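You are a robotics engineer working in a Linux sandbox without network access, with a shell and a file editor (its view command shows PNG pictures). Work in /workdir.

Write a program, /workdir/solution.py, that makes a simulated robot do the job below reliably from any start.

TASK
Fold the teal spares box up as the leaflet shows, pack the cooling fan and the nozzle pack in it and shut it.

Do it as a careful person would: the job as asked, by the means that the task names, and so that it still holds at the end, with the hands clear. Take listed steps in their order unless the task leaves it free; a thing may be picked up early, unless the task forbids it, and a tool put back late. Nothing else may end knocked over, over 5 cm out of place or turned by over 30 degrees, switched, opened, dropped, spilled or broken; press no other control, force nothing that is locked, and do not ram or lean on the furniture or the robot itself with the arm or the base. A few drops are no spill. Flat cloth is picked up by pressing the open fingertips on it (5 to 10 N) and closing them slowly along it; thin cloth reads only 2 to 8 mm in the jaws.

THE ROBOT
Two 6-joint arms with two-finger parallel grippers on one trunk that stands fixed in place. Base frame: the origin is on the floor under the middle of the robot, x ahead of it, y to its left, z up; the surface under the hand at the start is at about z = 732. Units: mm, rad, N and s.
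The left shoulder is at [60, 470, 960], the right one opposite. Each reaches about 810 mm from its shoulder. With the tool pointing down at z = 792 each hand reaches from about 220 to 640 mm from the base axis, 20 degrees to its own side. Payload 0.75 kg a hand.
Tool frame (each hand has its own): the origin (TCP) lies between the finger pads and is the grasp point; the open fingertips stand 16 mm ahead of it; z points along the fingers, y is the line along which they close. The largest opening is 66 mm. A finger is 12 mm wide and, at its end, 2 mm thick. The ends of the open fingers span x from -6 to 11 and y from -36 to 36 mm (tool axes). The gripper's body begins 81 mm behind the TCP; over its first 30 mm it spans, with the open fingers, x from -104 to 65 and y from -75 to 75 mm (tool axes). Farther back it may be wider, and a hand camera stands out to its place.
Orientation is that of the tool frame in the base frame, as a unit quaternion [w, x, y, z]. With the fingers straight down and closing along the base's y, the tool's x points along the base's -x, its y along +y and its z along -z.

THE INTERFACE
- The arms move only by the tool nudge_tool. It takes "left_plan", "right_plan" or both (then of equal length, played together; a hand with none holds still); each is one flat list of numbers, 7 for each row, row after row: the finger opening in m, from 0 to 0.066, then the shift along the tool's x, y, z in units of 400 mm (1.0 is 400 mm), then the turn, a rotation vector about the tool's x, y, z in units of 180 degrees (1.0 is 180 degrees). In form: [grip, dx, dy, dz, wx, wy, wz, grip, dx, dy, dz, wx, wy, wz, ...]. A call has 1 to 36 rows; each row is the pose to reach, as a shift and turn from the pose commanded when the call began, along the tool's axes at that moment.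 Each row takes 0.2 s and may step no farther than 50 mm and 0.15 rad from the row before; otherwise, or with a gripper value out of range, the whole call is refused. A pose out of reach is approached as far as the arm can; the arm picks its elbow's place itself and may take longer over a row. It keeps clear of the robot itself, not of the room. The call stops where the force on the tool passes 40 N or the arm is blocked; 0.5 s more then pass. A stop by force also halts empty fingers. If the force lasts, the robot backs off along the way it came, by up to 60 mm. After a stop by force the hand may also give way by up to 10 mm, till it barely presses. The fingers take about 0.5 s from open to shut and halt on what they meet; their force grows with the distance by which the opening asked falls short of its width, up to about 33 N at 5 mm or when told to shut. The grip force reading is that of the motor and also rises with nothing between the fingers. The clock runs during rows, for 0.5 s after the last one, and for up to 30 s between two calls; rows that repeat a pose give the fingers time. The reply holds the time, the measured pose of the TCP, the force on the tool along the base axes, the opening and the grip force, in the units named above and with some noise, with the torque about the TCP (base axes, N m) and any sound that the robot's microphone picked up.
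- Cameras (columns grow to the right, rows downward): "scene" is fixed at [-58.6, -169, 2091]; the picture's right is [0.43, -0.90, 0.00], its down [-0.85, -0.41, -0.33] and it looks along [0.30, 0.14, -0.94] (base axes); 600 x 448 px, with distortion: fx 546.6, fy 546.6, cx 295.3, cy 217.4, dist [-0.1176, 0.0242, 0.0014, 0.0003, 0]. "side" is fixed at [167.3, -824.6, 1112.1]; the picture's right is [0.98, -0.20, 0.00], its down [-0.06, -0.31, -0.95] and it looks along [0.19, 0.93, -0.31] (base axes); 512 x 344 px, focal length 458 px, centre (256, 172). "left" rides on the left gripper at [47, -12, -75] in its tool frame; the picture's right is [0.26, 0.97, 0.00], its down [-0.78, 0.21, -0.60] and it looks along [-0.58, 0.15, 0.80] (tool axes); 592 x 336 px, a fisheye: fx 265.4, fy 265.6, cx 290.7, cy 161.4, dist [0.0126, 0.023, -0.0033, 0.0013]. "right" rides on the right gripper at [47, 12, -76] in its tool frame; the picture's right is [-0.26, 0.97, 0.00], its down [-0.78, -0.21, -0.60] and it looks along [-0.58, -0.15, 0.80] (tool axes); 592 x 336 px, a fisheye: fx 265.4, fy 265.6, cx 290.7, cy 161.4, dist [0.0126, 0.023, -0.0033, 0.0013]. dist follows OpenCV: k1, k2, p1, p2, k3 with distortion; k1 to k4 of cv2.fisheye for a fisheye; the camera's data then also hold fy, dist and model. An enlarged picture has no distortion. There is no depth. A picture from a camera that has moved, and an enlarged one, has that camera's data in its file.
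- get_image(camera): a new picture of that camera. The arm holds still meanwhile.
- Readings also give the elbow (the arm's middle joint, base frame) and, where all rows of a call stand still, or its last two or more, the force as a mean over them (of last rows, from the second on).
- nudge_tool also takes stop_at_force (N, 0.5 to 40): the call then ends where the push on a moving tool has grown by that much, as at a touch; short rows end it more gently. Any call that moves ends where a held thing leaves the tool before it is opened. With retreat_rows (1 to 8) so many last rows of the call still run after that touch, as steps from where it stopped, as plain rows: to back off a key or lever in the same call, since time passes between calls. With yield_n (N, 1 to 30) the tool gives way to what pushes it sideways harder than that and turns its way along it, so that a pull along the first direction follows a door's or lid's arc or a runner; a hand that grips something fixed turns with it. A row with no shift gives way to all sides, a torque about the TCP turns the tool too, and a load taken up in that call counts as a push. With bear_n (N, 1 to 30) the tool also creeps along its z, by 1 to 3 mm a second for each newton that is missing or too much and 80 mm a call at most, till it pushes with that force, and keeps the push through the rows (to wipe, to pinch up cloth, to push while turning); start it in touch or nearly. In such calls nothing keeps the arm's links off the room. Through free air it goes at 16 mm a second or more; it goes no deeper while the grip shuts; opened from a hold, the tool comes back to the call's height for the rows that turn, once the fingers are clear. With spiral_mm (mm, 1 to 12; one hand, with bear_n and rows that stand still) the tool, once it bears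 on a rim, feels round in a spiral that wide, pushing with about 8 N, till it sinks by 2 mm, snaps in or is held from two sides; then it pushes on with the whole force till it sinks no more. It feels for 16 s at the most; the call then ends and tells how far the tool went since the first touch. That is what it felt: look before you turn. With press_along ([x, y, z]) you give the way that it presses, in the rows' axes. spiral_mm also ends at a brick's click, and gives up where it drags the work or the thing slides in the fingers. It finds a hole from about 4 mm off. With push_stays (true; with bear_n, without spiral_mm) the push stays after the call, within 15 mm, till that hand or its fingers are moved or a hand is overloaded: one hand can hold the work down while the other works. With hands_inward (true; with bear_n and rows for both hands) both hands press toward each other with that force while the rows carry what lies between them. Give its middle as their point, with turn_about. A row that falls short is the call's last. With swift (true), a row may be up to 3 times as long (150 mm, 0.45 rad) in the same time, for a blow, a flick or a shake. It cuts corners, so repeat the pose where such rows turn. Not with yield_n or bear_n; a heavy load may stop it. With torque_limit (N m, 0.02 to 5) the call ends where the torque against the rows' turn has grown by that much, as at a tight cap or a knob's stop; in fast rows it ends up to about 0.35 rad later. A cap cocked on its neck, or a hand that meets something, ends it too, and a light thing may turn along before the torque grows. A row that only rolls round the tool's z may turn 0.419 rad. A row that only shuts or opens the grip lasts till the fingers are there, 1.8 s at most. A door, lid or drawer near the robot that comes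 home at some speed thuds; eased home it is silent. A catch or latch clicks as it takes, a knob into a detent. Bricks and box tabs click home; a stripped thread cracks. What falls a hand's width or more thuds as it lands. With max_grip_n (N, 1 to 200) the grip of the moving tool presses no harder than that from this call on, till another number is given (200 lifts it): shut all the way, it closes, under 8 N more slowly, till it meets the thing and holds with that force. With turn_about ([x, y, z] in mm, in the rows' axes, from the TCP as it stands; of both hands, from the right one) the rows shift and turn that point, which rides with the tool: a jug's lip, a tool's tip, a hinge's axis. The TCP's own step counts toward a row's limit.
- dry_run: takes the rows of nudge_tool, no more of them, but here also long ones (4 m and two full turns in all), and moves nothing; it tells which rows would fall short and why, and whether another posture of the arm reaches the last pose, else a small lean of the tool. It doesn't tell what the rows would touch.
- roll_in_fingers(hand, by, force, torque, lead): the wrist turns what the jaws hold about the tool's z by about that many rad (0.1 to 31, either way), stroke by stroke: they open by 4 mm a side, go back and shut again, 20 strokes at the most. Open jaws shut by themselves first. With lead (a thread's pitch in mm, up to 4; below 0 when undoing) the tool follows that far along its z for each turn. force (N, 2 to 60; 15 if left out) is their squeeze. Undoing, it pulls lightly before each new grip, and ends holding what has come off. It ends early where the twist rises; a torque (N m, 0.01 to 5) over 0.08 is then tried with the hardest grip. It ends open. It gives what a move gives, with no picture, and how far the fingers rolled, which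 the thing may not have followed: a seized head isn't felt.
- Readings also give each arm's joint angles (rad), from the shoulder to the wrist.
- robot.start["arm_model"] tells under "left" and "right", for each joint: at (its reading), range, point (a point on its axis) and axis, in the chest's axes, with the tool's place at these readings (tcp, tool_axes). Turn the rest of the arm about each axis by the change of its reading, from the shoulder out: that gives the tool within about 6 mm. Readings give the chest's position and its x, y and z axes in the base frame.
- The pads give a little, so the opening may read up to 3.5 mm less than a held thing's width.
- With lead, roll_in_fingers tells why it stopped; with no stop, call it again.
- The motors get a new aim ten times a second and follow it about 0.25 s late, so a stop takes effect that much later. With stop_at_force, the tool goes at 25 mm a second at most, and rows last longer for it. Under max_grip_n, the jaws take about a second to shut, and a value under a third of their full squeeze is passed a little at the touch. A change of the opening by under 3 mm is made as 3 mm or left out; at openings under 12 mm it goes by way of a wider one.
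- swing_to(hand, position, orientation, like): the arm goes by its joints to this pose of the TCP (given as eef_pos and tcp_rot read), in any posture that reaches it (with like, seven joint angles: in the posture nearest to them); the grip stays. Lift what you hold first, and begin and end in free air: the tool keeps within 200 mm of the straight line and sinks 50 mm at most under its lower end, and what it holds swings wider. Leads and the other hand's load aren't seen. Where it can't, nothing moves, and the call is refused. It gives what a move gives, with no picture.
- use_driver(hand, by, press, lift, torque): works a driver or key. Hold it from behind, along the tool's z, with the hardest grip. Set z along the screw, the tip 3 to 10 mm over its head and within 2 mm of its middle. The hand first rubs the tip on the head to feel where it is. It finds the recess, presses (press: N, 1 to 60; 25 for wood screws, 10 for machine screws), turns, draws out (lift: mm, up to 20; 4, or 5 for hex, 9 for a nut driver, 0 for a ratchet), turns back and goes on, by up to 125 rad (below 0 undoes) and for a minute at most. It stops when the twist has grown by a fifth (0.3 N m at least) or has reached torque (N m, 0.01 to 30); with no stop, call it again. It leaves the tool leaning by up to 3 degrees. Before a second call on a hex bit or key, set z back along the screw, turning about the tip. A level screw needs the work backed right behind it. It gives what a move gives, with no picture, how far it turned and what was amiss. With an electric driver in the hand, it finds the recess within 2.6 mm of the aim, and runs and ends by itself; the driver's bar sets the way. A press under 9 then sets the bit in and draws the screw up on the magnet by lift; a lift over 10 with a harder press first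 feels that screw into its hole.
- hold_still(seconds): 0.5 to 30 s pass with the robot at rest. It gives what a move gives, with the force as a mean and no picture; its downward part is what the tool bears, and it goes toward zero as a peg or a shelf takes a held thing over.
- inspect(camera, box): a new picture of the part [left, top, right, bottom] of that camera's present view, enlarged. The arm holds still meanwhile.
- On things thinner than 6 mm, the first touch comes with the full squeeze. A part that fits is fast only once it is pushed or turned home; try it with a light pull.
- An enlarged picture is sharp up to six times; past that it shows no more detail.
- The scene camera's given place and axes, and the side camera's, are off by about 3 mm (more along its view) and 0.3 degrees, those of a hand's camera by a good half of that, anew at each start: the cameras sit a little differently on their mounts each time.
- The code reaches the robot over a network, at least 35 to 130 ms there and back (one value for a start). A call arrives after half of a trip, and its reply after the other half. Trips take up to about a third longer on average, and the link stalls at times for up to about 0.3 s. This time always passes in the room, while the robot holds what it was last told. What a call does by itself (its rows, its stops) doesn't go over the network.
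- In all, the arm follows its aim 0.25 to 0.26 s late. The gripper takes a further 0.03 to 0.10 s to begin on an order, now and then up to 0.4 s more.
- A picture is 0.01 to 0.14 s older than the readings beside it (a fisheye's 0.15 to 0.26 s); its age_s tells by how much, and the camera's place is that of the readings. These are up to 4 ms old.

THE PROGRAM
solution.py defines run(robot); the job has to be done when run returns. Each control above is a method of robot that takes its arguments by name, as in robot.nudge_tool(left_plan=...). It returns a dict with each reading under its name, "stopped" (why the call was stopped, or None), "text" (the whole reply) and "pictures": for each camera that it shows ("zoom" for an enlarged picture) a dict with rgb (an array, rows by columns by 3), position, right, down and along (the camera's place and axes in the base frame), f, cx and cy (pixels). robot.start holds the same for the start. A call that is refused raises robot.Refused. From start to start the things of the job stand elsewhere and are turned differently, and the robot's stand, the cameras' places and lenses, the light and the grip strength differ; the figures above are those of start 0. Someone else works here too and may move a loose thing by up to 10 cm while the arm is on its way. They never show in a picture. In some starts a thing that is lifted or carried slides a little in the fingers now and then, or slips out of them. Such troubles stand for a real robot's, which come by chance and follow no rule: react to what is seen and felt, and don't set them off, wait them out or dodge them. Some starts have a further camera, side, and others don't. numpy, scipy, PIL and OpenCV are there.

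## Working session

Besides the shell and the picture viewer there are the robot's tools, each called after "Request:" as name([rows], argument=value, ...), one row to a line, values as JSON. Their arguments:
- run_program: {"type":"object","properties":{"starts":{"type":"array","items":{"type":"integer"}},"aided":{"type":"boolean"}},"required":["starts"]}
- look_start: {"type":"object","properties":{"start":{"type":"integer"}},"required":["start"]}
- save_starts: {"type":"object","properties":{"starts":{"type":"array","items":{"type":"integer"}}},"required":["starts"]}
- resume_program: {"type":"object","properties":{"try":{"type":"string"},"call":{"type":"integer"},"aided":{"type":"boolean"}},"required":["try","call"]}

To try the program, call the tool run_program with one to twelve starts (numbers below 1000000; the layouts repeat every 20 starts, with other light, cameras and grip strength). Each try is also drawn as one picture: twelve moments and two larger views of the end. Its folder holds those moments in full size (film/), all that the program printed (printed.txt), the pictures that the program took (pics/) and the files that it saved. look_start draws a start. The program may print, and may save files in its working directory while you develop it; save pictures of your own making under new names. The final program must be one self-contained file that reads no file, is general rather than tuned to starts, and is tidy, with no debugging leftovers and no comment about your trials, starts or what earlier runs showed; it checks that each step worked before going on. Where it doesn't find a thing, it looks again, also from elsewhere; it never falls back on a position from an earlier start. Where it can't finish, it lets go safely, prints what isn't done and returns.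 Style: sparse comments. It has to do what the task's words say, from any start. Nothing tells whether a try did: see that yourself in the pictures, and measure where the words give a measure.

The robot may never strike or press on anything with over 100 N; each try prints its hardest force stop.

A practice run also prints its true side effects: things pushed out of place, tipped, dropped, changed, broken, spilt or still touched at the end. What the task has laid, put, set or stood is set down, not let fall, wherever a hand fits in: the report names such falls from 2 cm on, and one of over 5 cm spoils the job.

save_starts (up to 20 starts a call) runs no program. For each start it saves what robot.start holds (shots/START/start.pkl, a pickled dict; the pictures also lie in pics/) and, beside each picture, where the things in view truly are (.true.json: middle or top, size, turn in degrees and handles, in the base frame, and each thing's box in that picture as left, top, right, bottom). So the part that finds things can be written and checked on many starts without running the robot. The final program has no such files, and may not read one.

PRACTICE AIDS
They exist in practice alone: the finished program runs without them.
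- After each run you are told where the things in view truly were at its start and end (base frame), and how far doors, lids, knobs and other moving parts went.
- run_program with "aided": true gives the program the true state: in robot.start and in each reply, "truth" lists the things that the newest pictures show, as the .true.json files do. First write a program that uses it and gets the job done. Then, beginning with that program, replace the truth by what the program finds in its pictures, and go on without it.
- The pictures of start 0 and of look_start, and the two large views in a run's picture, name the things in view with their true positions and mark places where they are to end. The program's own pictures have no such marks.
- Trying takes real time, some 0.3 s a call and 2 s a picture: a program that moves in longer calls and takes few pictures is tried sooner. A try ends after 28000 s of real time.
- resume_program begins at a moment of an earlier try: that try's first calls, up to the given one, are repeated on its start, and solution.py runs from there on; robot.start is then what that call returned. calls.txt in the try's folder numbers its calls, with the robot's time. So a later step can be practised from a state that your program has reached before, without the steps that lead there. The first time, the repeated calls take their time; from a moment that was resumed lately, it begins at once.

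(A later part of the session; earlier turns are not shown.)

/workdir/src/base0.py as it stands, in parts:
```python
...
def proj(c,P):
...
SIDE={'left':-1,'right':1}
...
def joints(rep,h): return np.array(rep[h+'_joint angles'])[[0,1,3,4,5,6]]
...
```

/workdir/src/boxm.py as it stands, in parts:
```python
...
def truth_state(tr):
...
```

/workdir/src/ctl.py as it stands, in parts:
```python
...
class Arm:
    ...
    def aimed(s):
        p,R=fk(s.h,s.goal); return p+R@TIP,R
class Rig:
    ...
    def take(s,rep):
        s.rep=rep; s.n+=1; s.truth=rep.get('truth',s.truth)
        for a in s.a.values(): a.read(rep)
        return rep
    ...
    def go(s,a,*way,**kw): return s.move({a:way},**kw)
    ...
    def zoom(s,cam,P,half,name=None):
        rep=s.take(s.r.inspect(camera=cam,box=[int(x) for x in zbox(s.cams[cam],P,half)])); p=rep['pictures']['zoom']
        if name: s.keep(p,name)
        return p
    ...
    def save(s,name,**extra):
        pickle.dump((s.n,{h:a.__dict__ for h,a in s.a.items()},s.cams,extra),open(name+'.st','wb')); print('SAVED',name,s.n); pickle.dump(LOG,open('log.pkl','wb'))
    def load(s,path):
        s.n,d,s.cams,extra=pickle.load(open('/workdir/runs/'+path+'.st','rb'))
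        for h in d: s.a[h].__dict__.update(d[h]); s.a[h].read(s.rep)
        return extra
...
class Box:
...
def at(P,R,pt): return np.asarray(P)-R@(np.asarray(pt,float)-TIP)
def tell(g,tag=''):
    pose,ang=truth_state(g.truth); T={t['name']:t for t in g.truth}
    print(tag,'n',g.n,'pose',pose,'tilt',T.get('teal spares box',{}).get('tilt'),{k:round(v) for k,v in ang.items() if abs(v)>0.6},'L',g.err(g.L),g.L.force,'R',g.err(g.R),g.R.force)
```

View /workdir/start0/pics/000_side.png

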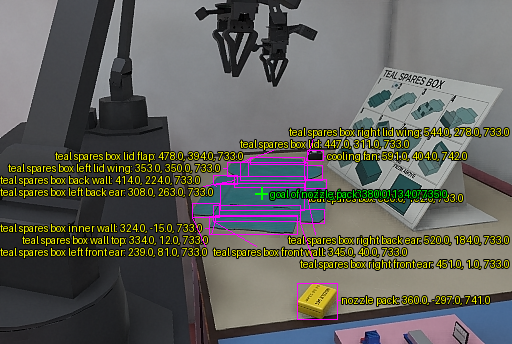

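View /workdir/v/leafb.png

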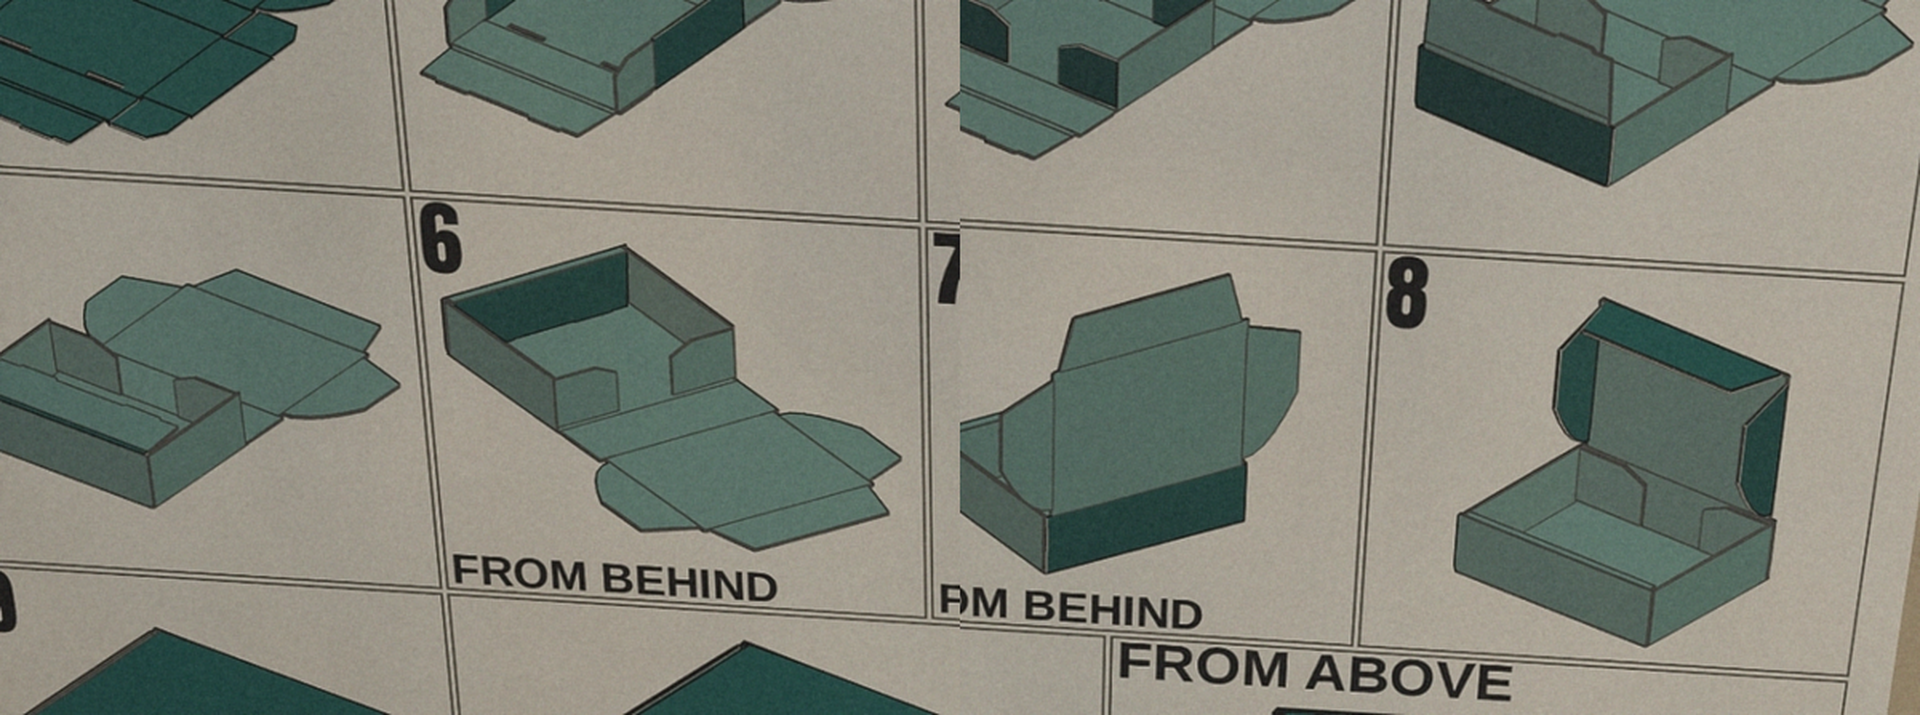

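View /workdir/runs/013_start12/film.png

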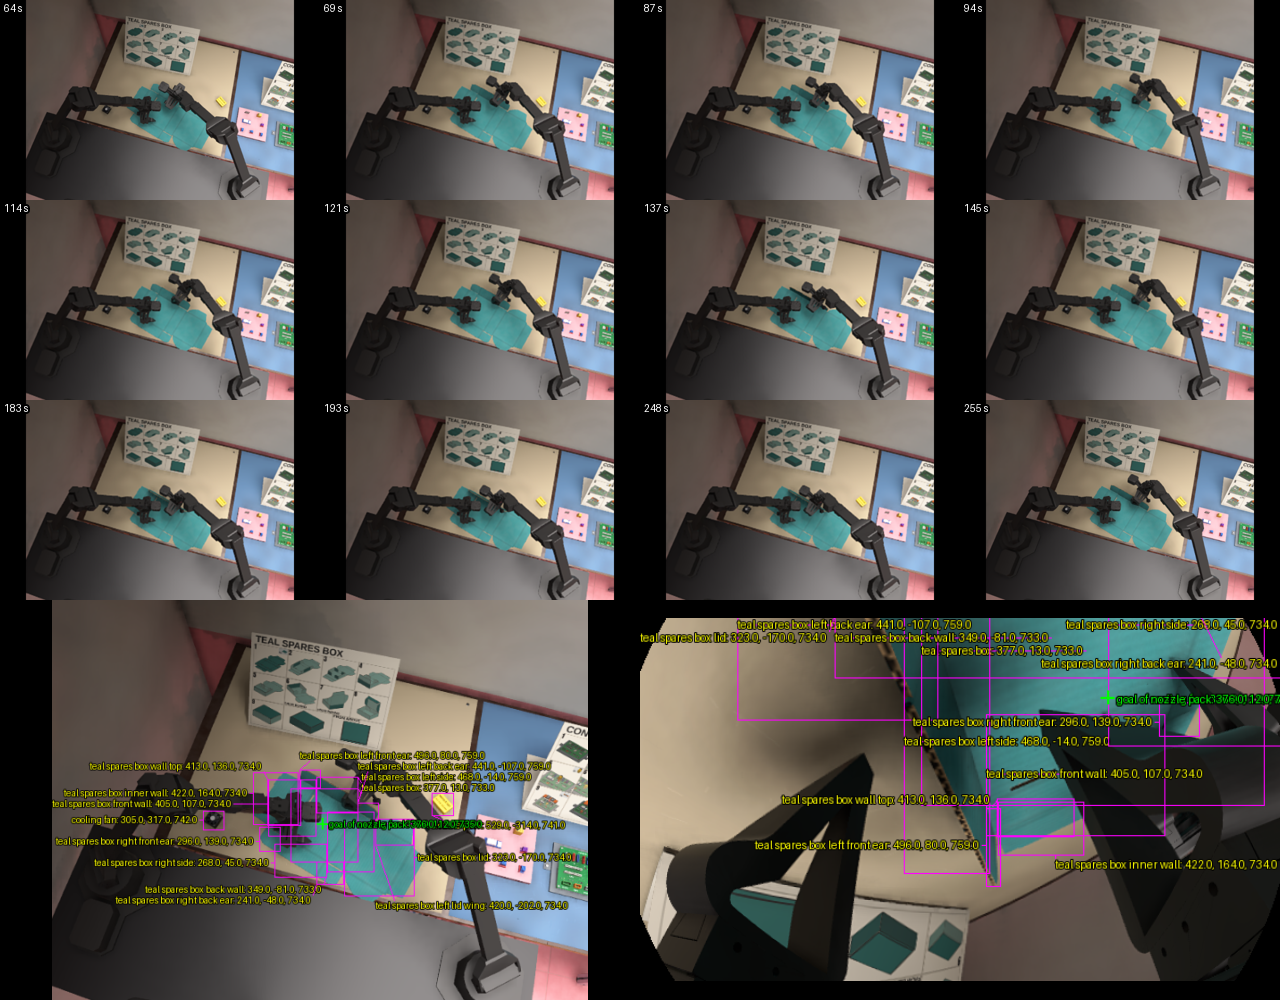

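```bash
cd /workdir; for d in runs/00[2-9]* runs/01*; do echo $d $(ls $d | grep pkl | tr '\n' ' '); done; cat mont.py; cat runs/010_start12/solution.py; cat runs/010_start12/printed.txt | tail -20
```

```text
runs/002_start8
runs/003_start1 b00.pkl b01.pkl b10.pkl b11.pkl b20.pkl b21.pkl b30.pkl b31.pkl full.pkl g0.pkl g0z.pkl g1.pkl g1z.pkl g2.pkl g2z.pkl g3.pkl h0.pkl h66.pkl s0.pkl
runs/004_start6 c_left00.pkl c_left01.pkl c_left02.pkl c_left03.pkl c_left04.pkl c_left05.pkl c_left06.pkl c_left07.pkl c_left08.pkl c_left09.pkl c_left10.pkl c_left11.pkl c_left12.pkl c_left13.pkl c_left14.pkl c_left15.pkl c_left16.pkl c_left17.pkl c_left18.pkl c_left19.pkl c_left20.pkl c_left21.pkl c_right00.pkl c_right01.pkl c_right02.pkl c_right03.pkl c_right04.pkl c_right05.pkl c_right06.pkl c_right07.pkl c_right08.pkl c_right09.pkl c_right10.pkl c_right11.pkl c_right12.pkl c_right13.pkl c_right14.pkl c_right15.pkl c_right16.pkl c_right17.pkl c_right18.pkl c_right19.pkl c_right20.pkl c_right21.pkl full.pkl full2.pkl g0.pkl g0z.pkl g1.pkl g1z.pkl g2.pkl g2z.pkl g3.pkl g3z.pkl
runs/005_start12 c_left00.pkl c_left01.pkl c_left02.pkl c_left03.pkl c_left04.pkl c_left05.pkl c_left06.pkl c_left07.pkl c_left08.pkl c_left09.pkl c_left10.pkl c_left11.pkl c_left12.pkl c_left13.pkl c_left14.pkl c_left15.pkl c_left16.pkl c_left17.pkl c_left18.pkl c_left19.pkl c_left20.pkl c_left21.pkl c_left22.pkl c_left23.pkl c_right00.pkl c_right01.pkl c_right02.pkl c_right03.pkl c_right04.pkl c_right05.pkl c_right06.pkl c_right07.pkl c_right08.pkl c_right09.pkl c_right10.pkl c_right11.pkl c_right12.pkl c_right13.pkl c_right14.pkl c_right15.pkl c_right16.pkl c_right17.pkl c_right18.pkl c_right19.pkl c_right20.pkl c_right21.pkl c_right22.pkl c_right23.pkl fits.pkl full.pkl g0.pkl g0h.pkl g0z.pkl g1.pkl g1h.pkl g1z.pkl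 g2.pkl g2h.pkl g2z.pkl g3.pkl g3h.pkl g3z.pkl log.pkl
runs/006_start12
runs/007_start12 h0.pkl h1.pkl z0.pkl z1.pkl
runs/008_start12 h1.pkl z0.pkl z1.pkl
runs/009_start12 log.pkl s00.pkl s01.pkl s02.pkl s03.pkl s04.pkl s05.pkl s06.pkl s07.pkl s08.pkl s09.pkl s10.pkl z0.pkl
runs/010_start12 log.pkl z0.pkl
runs/011_start12 log.pkl z1.pkl
runs/012_start12 log.pkl z1.pkl
runs/013_start12 log.pkl z1.pkl
import sys
from PIL import Image, ImageDraw
def mont(files,cols,out,scale=1.0):
    ims=[Image.open(f).convert('RGB') for f in files]
    w=max(i.size[0] for i in ims); h=max(i.size[1] for i in ims)
    M=Image.new('RGB',(w*cols,h*((len(ims)+cols-1)//cols)))
    for j,i in enumerate(ims):
        d=ImageDraw.Draw(i); d.text((3,3),files[j].split('/')[-1][:-4],fill=(255,255,0),stroke_width=1,stroke_fill=(0,0,0))
        M.paste(i,(w*(j%cols),h*(j//cols)))
    if scale!=1: M=M.resize((int(M.size[0]*scale),int(M.size[1]*scale)),Image.LANCZOS)
    M.save(out)
if __name__=='__main__':
    mont(sys.argv[4:],int(sys.argv[2]),sys.argv[1],float(sys.argv[3]))
import sys; sys.path.insert(0,'/workdir/src')
from ctl import *
def run(robot):
    g=Rig(robot); B=Box(g.load('006_start12/cal')['pose']); L,R=g.L,g.R
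    RL=aim(B.yaw+90+25,55); P=at(B.P(35,-10,4),RL,(7.5,0,16))
    g.go(L,(P+[0,0,30],RL,60),speed=150)
    g.go(L,(P,RL,60),speed=40,hold=2)
    g.go(L,(P,RL,60,[0,0,-15]),speed=20); tell(g,'hold')
    g.zoom('scene',B.P(-113,0,0),100,'z0')
    for ramp,fol,N,top in [(-8,0.5,8,25),(0,0.5,12,25),(-20,0.5,12,25),(-8,0.0,12,25),(-8,0.5,5,25)]:
        B=Box(truth_state(g.truth)[0]); U=B.M[:,0]; Z=np.array([0,0,1.])
        RR=lambda a: Rot.from_rotvec(B.M@[0,np.radians(a),0]).as_matrix()@aim(B.yaw-90,65)
        R0=RR(ramp)
        sy=-np.sign(R0[:,1]@B.M[:,0]); pt=np.array((7.5,sy*33,16)); R.pt=pt
        P=at(B.P(-144,0,2),R0,pt)
        g.go(R,(P+[0,0,25],R0,66),speed=150)
        g.go(R,(P,R0,66),(P,R0,66,-2*Z),speed=40)
        g.go(R,(at(B.P(-139.4,0,1.5),R0,pt),R0,66,-1*Z+N*U),speed=20); tell(g,f'push {ramp} {fol} {N}'); print(B.M.T@(R.p+R.R@pt-B.c))
        def way(a):
            c,s=np.cos(np.radians(a)),np.sin(np.radians(a)); Ra=RR(ramp+a*fol)
            return (at(B.P(-86.5-53*c,0,1.5+53*s),Ra,pt),Ra,66,N*(U*c-Z*s)+min(a/10,2)*(Z*c+U*s))
        g.go(R,*[way(a) for a in np.linspace(0,top,6)],speed=40,hold=0); tell(g,'top'); print(B.M.T@(R.p+R.R@pt-B.c))
        g.go(R,(at(B.P(-160,0,30),R0,pt),R0,66),speed=80); tell(g,'rel')
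        if truth_state(g.truth)[1]['lside']>3: break
    g.save('lift',pose=[*B.c[:2],B.yaw])
hold n 31 pose [382.4  13.1 165.8] tilt 0 {} L [-1.3  1.  -1.3] [ 3.2 -8.1 13.3] R [ 0.2 -1.2  2.5] [ 1.4  1.8 -1.2]
push -8 0.5 8 n 35 pose [380.9  13.9 165.4] tilt 0 {} L [-2.9  2.1 -1.4] [-1.  -1.8 16.8] R [-2.1 -0.9  0.8] [15.5  2.6 -3.4]
[-137.4    1.5    1.6]
top n 36 pose [379.4  13.  164.6] tilt 0 {'lside': 18} L [-4.   1.7 -1.2] [-2.2 -0.4 17.6] R [-2.  -3.7 -4.7] [15.9  3.8 -3.2]
[-133.4    4.6   18.1]
rel n 37 pose [379.2  13.1 164.5] tilt 0 {'lside': 3} L [-3.9  1.9 -1.3] [ 0.1 -5.3 15.3] R [ 1.1 -0.6  0.9] [-7.9 -6.1  1.7]
push 0 0.5 12 n 40 pose [377.4  12.7 163.9] tilt 0 {'lside': 4} L [-5.7  1.7 -1.5] [-4.   2.1 20.2] R [-3.2 -2.8  3.9] [20.1  1.5 -2.6]
[-136.9    3.9    4.5]
top n 41 pose [376.7  12.3 163.5] tilt 0 {'lside': 23} L [-6.2  1.8 -1.5] [-3.4  1.5 19.5] R [-3.  -4.2 -1.8] [17.   2.6 -1.8]
[-132.8    5.5   20.8]
rel n 42 pose [376.8  12.5 163.6] tilt 0 {'lside': 6} L [-6.2  1.9 -1.5] [-0.1 -2.8 16.5] R [-0.2  0.5  0.9] [-5.9 -4.6  1.4]
SAVED lift 42
```

```bash
cd /workdir; cat > src/geo.py <<'E'
from boxm import *
from scipy.spatial import ConvexHull
import itertools
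def _bx(x,y,z): return np.array(list(itertools.product(x,y,z)),float)
def hand_parts(h,g):
    s=SIDE[h]; P={}
    for k in (-1,1):
        f=np.r_[_bx((-3,8),(g/2,g/2+2.5),(16,)),_bx((-24,26),(g/2+3,g/2+26),(-45,))]; P['f%d'%k]=f*[1,k,1]
        P['r%d'%k]=_bx((-24,26),(g/2+3,g/2+26),(-45,-81))*[1,k,1]
    P['bar']=_bx((-25,25),(-75,75),(-81,-104))
    P['cam']=np.r_[_bx((44,65),(s*3,s*25),(-74,-97))]
    P['stalk']=_bx((20,55),(s*5,s*23),(-85,-105))
    P['blk']=np.r_[_bx((-104,),(-24,24),(-98,-122)),_bx((-60,),(-24,24),(-85,-140)),_bx((-25,),(-24,24),(-104,-140))]
    P['mot']=_bx((-30,30),(-32,32),(-104,-225))
    return P
def draw(im,c,V,col,sc=1):
    H=ConvexHull(V); u=proj(c,V)*sc
    for i,sim in enumerate(H.simplices):
        for j,nb in enumerate(H.neighbors[i]):
            if nb>i and H.equations[i,:3]@H.equations[nb,:3]<0.999:
                a,b=np.delete(sim,j); cv2.line(im,tuple(np.round(u[a]*16).astype(int)),tuple(np.round(u[b]*16).astype(int)),col,1,cv2.LINE_AA,4)
E
cat > /tmp/t.py <<'E'
import sys; sys.path.insert(0,'/workdir/src')
from geo import *
for r in ('003_start1','004_start6','005_start12'):
  for n in ('g0','g1','g2','g3'):
    p,rd,tr=pickle.load(open(f'/workdir/runs/{r}/{n}.pkl','rb'))
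    print(r,n,p['rgb'].shape,p['position'],[ (h,rd[h+'_eef_pos'],rd[h+'_width']) for h in SIDE])
E
python3 /tmp/t.py; python3 mont.py v/a.png 4 0.7 runs/003_start1/g[0-3].png runs/004_start6/g[0-3].png runs/005_start12/g[0-3].png
```

```text
003_start1 g0 (344, 512, 3) [-246.8 -283.3 1201.1] [('left', [328.3, 560.0, 976.1], 66.0), ('right', [374.8, -253.9, 884.7], 66.0)]
003_start1 g1 (344, 512, 3) [-246.8 -283.3 1201.1] [('left', [328.2, 559.9, 976.4], 66.0), ('right', [378.4, -249.7, 883.9], 66.0)]
003_start1 g2 (344, 512, 3) [-246.8 -283.3 1201.1] [('left', [328.1, 559.9, 976.5], 66.0), ('right', [378.9, -249.2, 884.0], 0.0)]
003_start1 g3 (344, 512, 3) [-246.8 -283.3 1201.1] [('left', [328.0, 560.0, 976.8], 66.0), ('right', [379.2, -248.5, 883.9], 0.0)]
004_start6 g0 (344, 512, 3) [ 265.4 -729.7 1083.4] [('left', [192.5, 558.3, 937.0], 66.0), ('right', [230.4, -55.4, 846.0], 66.0)]
004_start6 g1 (344, 512, 3) [ 265.4 -729.7 1083.4] [('left', [192.3, 558.3, 936.9], 66.0), ('right', [231.8, -57.6, 844.5], 66.0)]
004_start6 g2 (344, 512, 3) [ 265.4 -729.7 1083.4] [('left', [192.0, 558.1, 936.8], 66.0), ('right', [231.7, -57.2, 844.6], 0.0)]
004_start6 g3 (344, 512, 3) [ 265.4 -729.7 1083.4] [('left', [192.0, 558.1, 936.8], 66.0), ('right', [231.7, -57.2, 844.4], 0.0)]
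005_start12 g0 (344, 512, 3) [ 120.4 -840.1 1090.2] [('left', [330.9, 499.1, 972.6], 66.0), ('right', [297.5, -337.4, 922.4], 66.0)]
005_start12 g1 (344, 512, 3) [ 120.4 -840.1 1090.2] [('left', [330.3, 499.4, 972.8], 66.0), ('right', [296.8, -337.5, 920.4], 66.0)]
005_start12 g2 (344, 512, 3) [ 120.4 -840.1 1090.2] [('left', [330.0, 499.5, 972.9], 66.0), ('right', [296.5, -337.2, 920.1], 0.0)]
005_start12 g3 (344, 512, 3) [ 120.4 -840.1 1090.2] [('left', [329.6, 499.4, 973.2], 66.0), ('right', [295.9, -337.7, 919.4], 0.0)]
```

View /workdir/v/a.png

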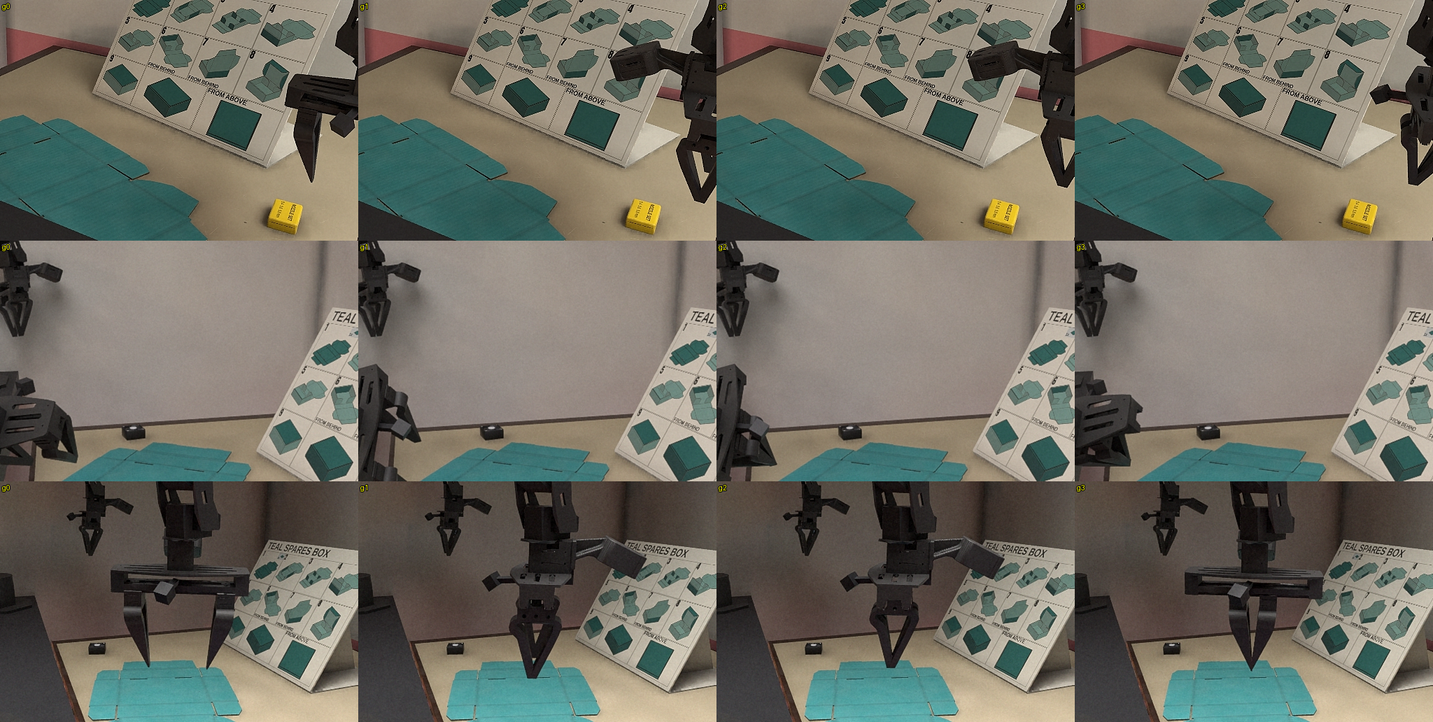

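```bash
cd /workdir; cat > /tmp/t.py <<'E'
import sys; sys.path.insert(0,'/workdir/src')
from geo import *
st=pickle.load(open('/workdir/runs/006_start12/cal.st','rb')); off=st[1]['right']['off']
out=[]
for n in ('g0z','g1z','g3z'):
    p,rd,tr=pickle.load(open(f'/workdir/runs/005_start12/{n}.pkl','rb'))
    P,R=fk('right',joints(rd,'right')+off)
    im=(255*(p['rgb']/255.)**0.5).astype(np.uint8); print(im.shape)
    for k,V in hand_parts('right',rd['right_width']).items(): draw(im,p,V@R.T+P,(255,255,0))
    out.append(im)
for n in ('g0','g1','g3'):
    p,rd,tr=pickle.load(open(f'/workdir/runs/005_start12/{n}.pkl','rb'))
    P,R=fk('right',joints(rd,'right')+off)
    im=cv2.resize((255*(p['rgb']/255.)**0.5).astype(np.uint8),None,fx=2,fy=2,interpolation=cv2.INTER_CUBIC)
    for k,V in hand_parts('right',rd['right_width']).items(): draw(im,p,V@R.T+P,(255,255,0),2)
    out.append(im[:600,250:900])
Image.fromarray(np.hstack(out[3:])).save('/workdir/v/a.png')
E
python3 /tmp/t.py
```

```text
(344, 512, 3)
(344, 512, 3)
(344, 512, 3)
```

View /workdir/v/a.png

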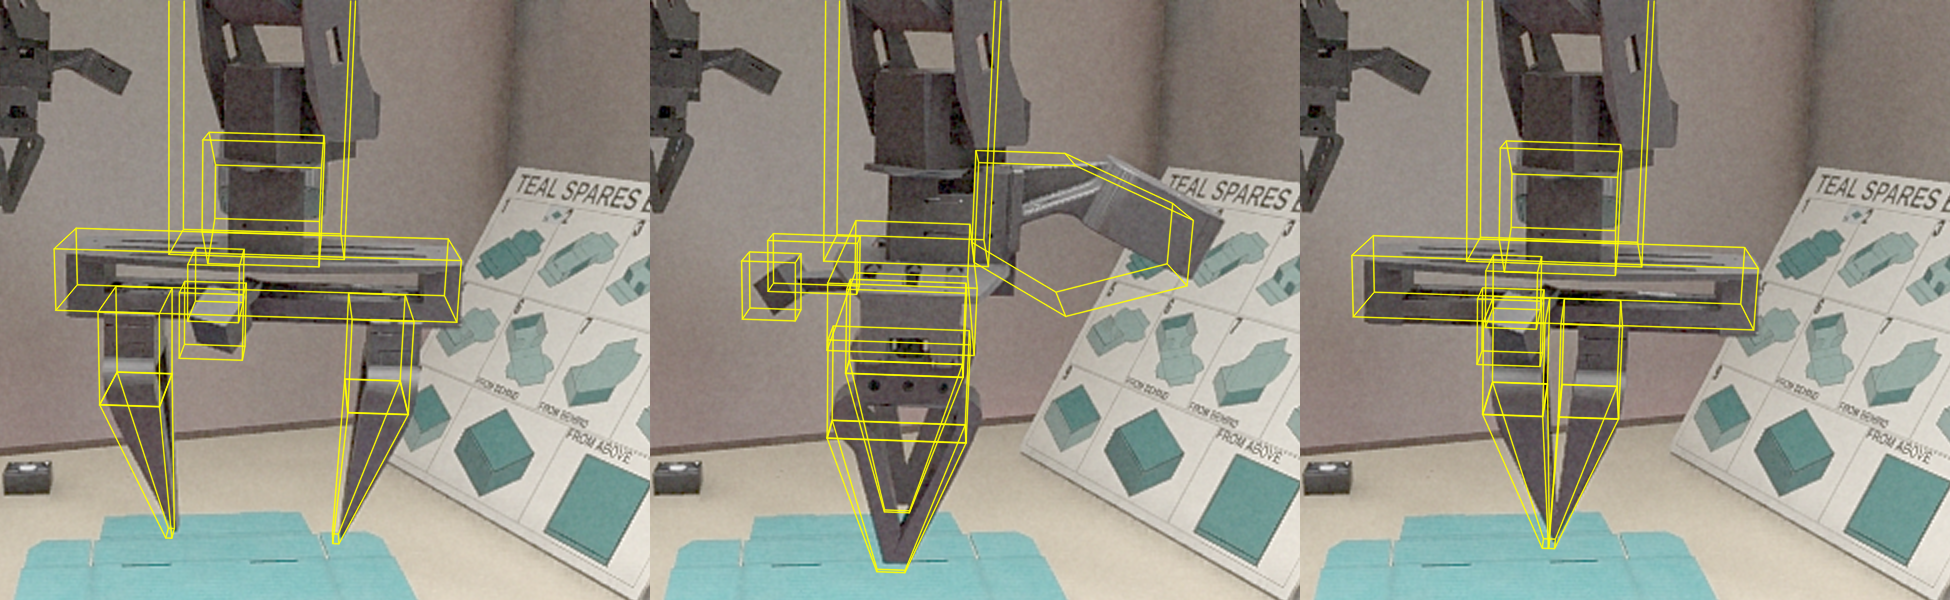

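```bash
cd /workdir; cat > solution.py <<'E'
import sys; sys.path.insert(0,'/workdir/src')
from ctl import *
def run(robot):
    g=Rig(robot); g.load('010_start12/lift'); L,R=g.L,g.R
    g.zoom('scene',L.tip+[100,0,0],100)
    B=Box(truth_state(g.truth)[0]); U=B.M[:,0]; Z=np.array([0,0,1.])
    RR=lambda a: Rot.from_rotvec(B.M@[0,np.radians(a),0]).as_matrix()@aim(B.yaw-90,60)
    R0=RR(-20); pt=R.pt
    ang=lambda: truth_state(g.truth)[1]['lside']
    g.go(R,(at(B.P(-146,45,2),R0,pt),R0,66),speed=40)
    def way(a,dz=7,F=2):
        c,s=np.cos(np.radians(a)),np.sin(np.radians(a)); b=-20+15*min(a/90,1); Ra=RR(b); 
        d=np.array([np.sin(np.radians(-b)),0,-np.cos(np.radians(b))]) if a+(-b)<90 else np.array([c,0,-s])*[-1*(c>0)+1*(c<=0),0,1]
        E=np.array([-86.5-53*c-1.5*s,45,1.5+53*s-1.5*c])+d*dz
        return (at(B.P(*E),Ra,pt),Ra,66,F*(Z*c+U*s))
    g.go(R,*[way(a,min(10,3+a/5)) for a in np.linspace(6,125,10)],speed=40); tell(g,'125')
    g.go(L,(L.aimed()[0],None),(L.aimed()[0]+[0,0,20],None),(L.aimed()[0]+[-20,150,120],None)); tell(g,'free')
    for top in (140,150,160,170,178):
        B=Box(truth_state(g.truth)[0]); U=B.M[:,0]
        g.go(R,way(top-5,10,3),way(top,10,4),speed=30); tell(g,f'to {top}'); print(B.M.T@(R.p+R.R@pt-B.c))
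        g.take(robot.hold_still(seconds=8)); a1=ang()
        if top in (150,178): g.zoom('side',B.P(-50,0,50),120,f'z{top}')
        g.go(R,*[way(a,12,0) for a in np.linspace(top,100,4)],speed=40)
        if top<178:
            w=way(100,12,0); g.go(R,(w[0]-U*22,w[1]),speed=40); print(top,a1,'rest',ang()); tell(g)
            B=Box(truth_state(g.truth)[0]); g.go(R,way(105,12,0),way(120,12,2),speed=40)
    w=way(100,12,0); g.go(R,(w[0]-U*22,w[1]),speed=40); print(top,a1,'rest',ang())
    g.go(R,(w[0]+[0,-40,80],w[1]),speed=80); tell(g,'end')
    g.zoom('side',B.P(-50,0,50),170,'z1')
E
```

```text
(no output)
```

Request:
resume_program(try="010_start12", call=42, aided=true)

```text
start 12: the program ran to its end; ended at 157 s after 32 calls; force stops 0; side effects: none; picture: runs/014_start12/film.png
truly, at the start (base frame, mm): teal spares box middle [383.0, 12.0, 733.0], turned 166.0 degrees; cooling fan middle [305.0, 317.0, 742.0], turned -106.0 degrees; teal spares box inside top [382.0, 11.0, 735.0], turned 166.0 degrees; nozzle pack middle [529.0, -314.0, 741.0], turned -128.0 degrees; teal spares box right front ear middle [297.0, 135.0, 733.0], turned to -0.0 degrees (shut 90.0, open 0.0); teal spares box front wall middle [407.0, 108.0, 733.0], turned to -0.0 degrees (shut 90.0, open 0.0); teal spares box wall top middle [414.0, 137.0, 733.0], turned to -0.0 degrees (shut 90.0, open 0.0); teal spares box back wall middle [358.0, -83.0, 733.0], turned to -0.0 degrees (shut 90.0, open 0.0); teal spares box inner wall middle [421.0, 165.0, 733.0], turned to -0.0 degrees (shut 90.0, open 0.0); teal spares box lid middle [336.0, -173.0, 733.0], turned to -0.0 degrees (shut 90.0, open 0.0); teal spares box right side middle [273.0, 40.0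, 733.0], turned to -0.0 degrees (shut 90.0, open 0.0); teal spares box right back ear middle [249.0, -54.0, 733.0], turned to 0.0 degrees (shut 90.0, open 0.0); teal spares box right lid wing middle [236.0, -151.0, 733.0], turned to 0.0 degrees (shut 90.0, open 0.0); teal spares box left back ear middle [468.0, -110.0, 733.0], turned to 0.0 degrees (shut 90.0, open 0.0); teal spares box left lid wing middle [434.0, -201.0, 733.0], turned to 0.0 degrees (shut 90.0, open 0.0); teal spares box lid flap middle [314.0, -259.0, 733.0], turned to 0.0 degrees (shut 90.0, open 0.0)
truly, at the end (base frame, mm): teal spares box middle [242.0, 65.0, 734.0], turned 167.0 degrees; cooling fan middle [305.0, 317.0, 742.0], turned -106.0 degrees; teal spares box inside top [242.0, 63.0, 735.0], turned 167.0 degrees; nozzle pack middle [529.0, -314.0, 741.0], turned -128.0 degrees; teal spares box left front ear middle [352.0, 140.0, 760.0], turned to -1.2 degrees (shut 90.0, open 0.0); teal spares box left back ear middle [309.0, -50.0, 760.0], turned to -1.2 degrees (shut 90.0, open 0.0); teal spares box wall top middle [271.0, 190.0, 734.0], turned to 0.0 degrees (shut 90.0, open 0.0); teal spares box inner wall middle [277.0, 218.0, 734.0], turned to 0.0 degrees (shut 90.0, open 0.0); teal spares box front wall middle [264.0, 161.0, 734.0], turned to 0.2 degrees (shut 90.0, open 0.0); teal spares box left side middle [330.0, 45.0, 760.0], turned to 82.0 degrees (shut 90.0, open 0.0); teal spares box back wall middle [221.0, -31.0, 734.0], turned to -0.2 degrees (shut 90.0, open 0.0); teal spares box left lid wing middle [299.0, -147.0, 734.0], turned to 0.0 degrees (shut 90.0, open 0.0); teal spares box lid middle [200.0, -122.0, 733.0], turned to 0.1 degrees (shut 90.0, open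 0.0); teal spares box right front ear middle [154.0, 185.0, 734.0], turned to 0.0 degrees (shut 90.0, open 0.0); teal spares box right back ear middle [111.0, -5.0, 734.0], turned to 0.7 degrees (shut 90.0, open 0.0); teal spares box right side middle [132.0, 90.0, 734.0], turned to 0.5 degrees (shut 90.0, open 0.0)
truly, parts that move: teal spares box right front ear turns from 90 (shut) to 0 (open) degrees: -0 at the start, -0 to -0 on the way, 0 at the end; teal spares box front wall turns from 90 (shut) to 0 (open) degrees: -0 at the start, -0 to 0.2 on the way, 0.2 at the end; teal spares box wall top turns from 90 (shut) to 0 (open) degrees: -0 at the start, -0 to -0 on the way, 0 at the end; teal spares box back wall turns from 90 (shut) to 0 (open) degrees: -0 at the start, -0.2 to 0.1 on the way, -0.2 at the end; teal spares box inner wall turns from 90 (shut) to 0 (open) degrees: -0 at the start, -0 to -0 on the way, 0 at the end; teal spares box lid turns from 90 (shut) to 0 (open) degrees: -0 at the start, -0 to 0.1 on the way, 0.1 at the end; teal spares box right side turns from 90 (shut) to 0 (open) degrees: -0 at the start, -0 to 0.5 on the way, 0.5 at the end; teal spares box right back ear turns from 90 (shut) to 0 (open) degrees: 0 at the start, -0.1 to 1.3 on the way, 0.7 at the end
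3  1.8 -1.2] [-3.1 -2.4 15.7] R [ 2.  -1.1  3. ] [ 7.6  3.2 -1.7]
free n 46 pose [332.7  27.7 162.7] tilt 0 {'lside': 67} L [0.3 0.5 0.8] [ 2.7 -2.1 -2.8] R [-2.8  0.9  2.6] [ 2.6  2.9 -2.1]
to 140 n 47 pose [276.3  43.8 162.9] tilt 0 {'lside': 64} L [-0.1  0.9  0.8] [ 2.9 -2.5 -2.5] R [-7.7 -1.6 -5.8] [1.6 1.4 1.9]
[-47.6  49.   23.8]
140 64.1 rest 61.1
 n 50 pose [275.6  43.9 162.8] tilt 0 {'lside': 61} L [-0.6  1.7  1.9] [ 1.9 -0.7 -2. ] R [-0.6 -1.1 -0.8] [-4.  -3.   1.8]
NOTE 52 ["right hand out of reach, approached as far as the arm can: row 8 (row 8: the arm would meet the robot's body; short by 4.0 mm and 0.0 rad)"]
to 150 n 52 pose [246.1  56.6 163.9] tilt 0 {'lside': 135, 'lbear': -1} L [-0.6  1.5  2.5] [ 1.  -0.8 -1.9] R [10.1 -3.8  4.4] [ 5.2 -0.7  4.3]
[-60.8  45.8  28.7]
150 138.9 rest 81.8
 n 56 pose [245.9  58.  164.5] tilt 0 {'lside': 82, 'lbear': -1, 'lfear': -1} L [-0.5  1.7  3.4] [ 0.4 -0.2 -1. ] R [ 6.7 -2.   3.5] [-3.  -2.9  1.6]
NOTE 58 ["right hand out of reach, approached as far as the arm can: row 5 (row 5: the arm would meet the robot's body; short by 8.0 mm and 0.0 rad)"]
to 160 n 58 pose [245.2  59.  164.8] tilt 0 {'lside': 136, 'rbear': 1, 'lbear': -1, 'lfear': -1} L [-0.7  1.9  3.7] [ 0.9 -0.5 -1.3] R [13.5 -5.4 11.3] [ 3.3 -0.6  5.3]
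[-61.1  46.5  29.1]
160 138.4 rest 81.9
 n 61 pose [244.4  60.9 165.7] tilt 0 {'lside': 82, 'lbear': -1, 'lfear': -1} L [-0.1  1.6  4.6] [ 1.  -0.9 -0.9] R [11.7 -3.2 10.9] [-3.2 -3.6  2. ]
NOTE 63 ["right hand out of reach, approached as far as the arm can: row 7 (row 7: the arm would meet the robot's body; short by 8.0 mm and 0.0 rad)"]
to 170 n 63 pose [243.6  62.3 166.2] tilt 0 {'lside': 135, 'lbear': -1, 'lfear': -1} L [-0.1  1.6  4.8] [-0.5  0.1 -1.4] R [17.3 -4.6 18. ] [2.8 1.1 4.6]
[-62.4  45.3  28.5]
170 137.2 rest 82.0
 n 66 pose [242.4  64.9 167.2] tilt 0 {'lside': 82, 'rbear': 1, 'lbear': -1, 'lfear': -1} L [0.  1.6 5.6] [ 1.  -1.8 -0.6] R [14.1 -2.  17.9] [-2.  -3.8  3.1]
NOTE 68 ["right hand out of reach, approached as far as the arm can: row 7 (row 7: the arm would meet the robot's body; short by 6.0 mm and 0.0 rad)"]
to 178 n 68 pose [242.3  64.9 167.3] tilt 0 {'lside': 82, 'rbear': 1, 'lbear': -1, 'lfear': -1} L [-0.2  1.8  5.5] [ 0.6 -1.2  0.2] R [14.7 -5.4 20.1] [0.8 0.6 1.6]
[-59.2  46.8  24.6]
178 82.0 rest 82.0
end n 73 pose [242.4  64.9 167.2] tilt 0 {'lside': 82, 'rbear': 1, 'lbear': -1, 'lfear': -1} L [-0.3  1.8  5.9] [ 0.4  0.4 -0.3] R [15.3 -1.4 24.2] [ 3.4  4.4 -1.3]
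```

```bash
cd /workdir; head -3 runs/014_start12/printed.txt; python3 mont.py v/a.png 2 1 runs/014_start12/z150.png runs/014_start12/z1.png
```

```text
125 n 45 pose [376.4  12.4 163.5] tilt 0 {'lside': 120} L [-6.3  1.8 -1.2] [-3.1 -2.4 15.7] R [ 2.  -1.1  3. ] [ 7.6  3.2 -1.7]
free n 46 pose [332.7  27.7 162.7] tilt 0 {'lside': 67} L [0.3 0.5 0.8] [ 2.7 -2.1 -2.8] R [-2.8  0.9  2.6] [ 2.6  2.9 -2.1]
to 140 n 47 pose [276.3  43.8 162.9] tilt 0 {'lside': 64} L [-0.1  0.9  0.8] [ 2.9 -2.5 -2.5] R [-7.7 -1.6 -5.8] [1.6 1.4 1.9]
```

View /workdir/v/a.png

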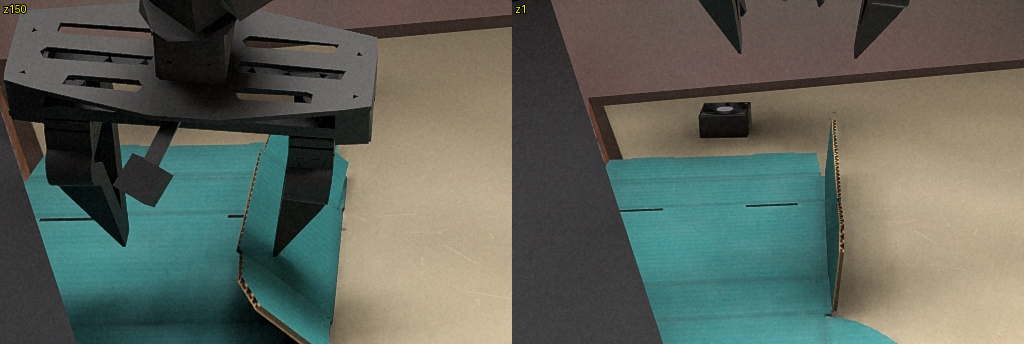

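```bash
cd /workdir; cat > /tmp/t.py <<'E'
import sys; sys.path.insert(0,'/workdir/src')
from geo import *
ims=[]
for s in (0,3,7,12,15,19):
    st=pickle.load(open(f'/workdir/shots/{s}/start.pkl','rb')); c=st['pictures']['scene']
    row=[]
    for z in (732,833):
        X,Y=np.meshgrid(np.arange(700,-100,-4.),np.arange(600,-600,-4.),indexing='ij')
        u=proj(c,np.c_[X.ravel(),Y.ravel(),np.full(X.size,z)]).reshape(*X.shape,2).astype(np.float32)
        im=cv2.remap(c['rgb'],u[...,0],u[...,1],cv2.INTER_LINEAR); im=(255*(im/255.)**0.6).astype(np.uint8)
        for x in (100,200,300): im[(700-x)//4,::6]=(255,0,0)
        row.append(im)
    print(s,c['position'])
    ims.append(np.vstack(row))
Image.fromarray(np.hstack(ims)).save('/workdir/v/a.png')
E
python3 /tmp/t.py
```

```text
0 [ -58.6 -169.  2091. ]
3 [  44.4  151.7 2093.9]
7 [ 185.7  214.2 1741.6]
12 [ -72.2  -93.4 2067. ]
15 [ 201.4   77.4 1822.4]
19 [ 289.5 -391.2 1869.1]
```

View /workdir/v/a.png

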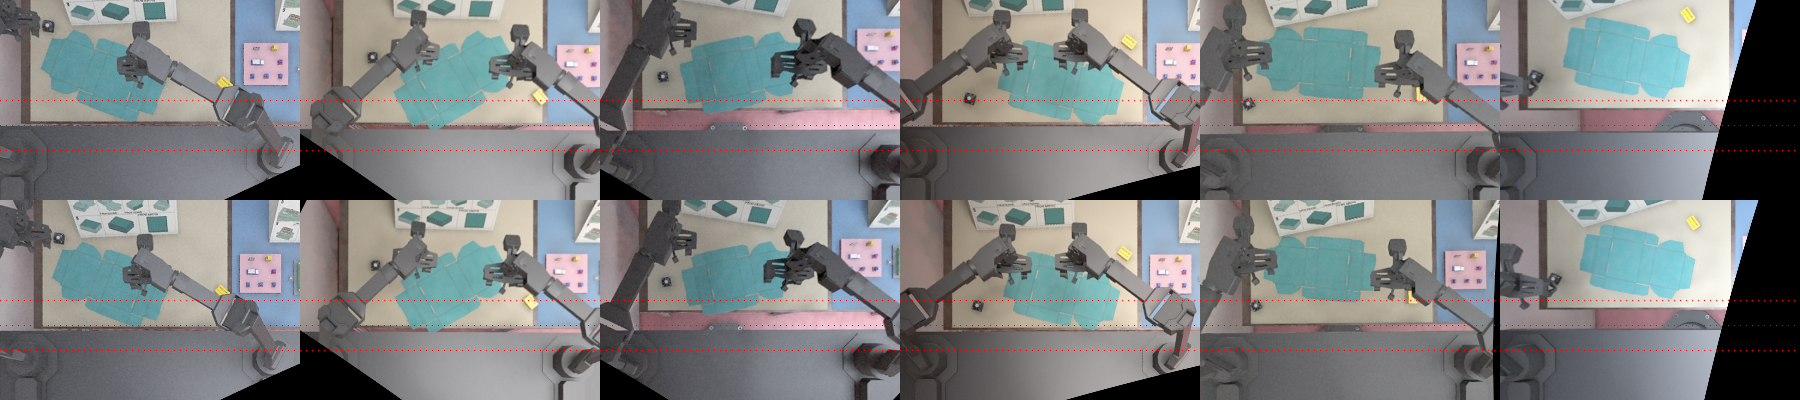

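```bash
cd /workdir; cat > /tmp/t.py <<'E'
import sys; sys.path.insert(0,'/workdir/src')
from geo import *
import json
ims=[]; names=set()
for s in range(20):
    st=pickle.load(open(f'/workdir/shots/{s}/start.pkl','rb')); c=st['pictures']['scene']
    X,Y=np.meshgrid(np.arange(850,150,-3.),np.arange(580,-580,-3.),indexing='ij')
    u=proj(c,np.c_[X.ravel(),Y.ravel(),np.full(X.size,732)]).reshape(*X.shape,2).astype(np.float32)
    im=cv2.remap(c['rgb'],u[...,0],u[...,1],cv2.INTER_LINEAR); im=(255*(im/255.)**0.7).astype(np.uint8)
    for x in (200,400,600): im[(850-x)//3,::5]=(255,0,0)
    for y in (-400,-200,0,200,400): im[::5,(580-y)//3]=(255,0,0)
    cv2.putText(im,str(s),(5,20),0,0.7,(255,255,0),2)
    ims.append(im)
    for cam in ('scene','side','left','right'):
        try: names|={t['name'] for t in json.load(open(f'/workdir/shots/{s}/pics/000_{cam}.true.json'))}
        except Exception as e: pass
print([n for n in names if 'teal' not in n])
Image.fromarray(np.vstack([np.hstack(ims[i:i+5]) for i in range(0,20,5)])).save('/workdir/v/a.png')
E
python3 /tmp/t.py
```

```text
[]
```

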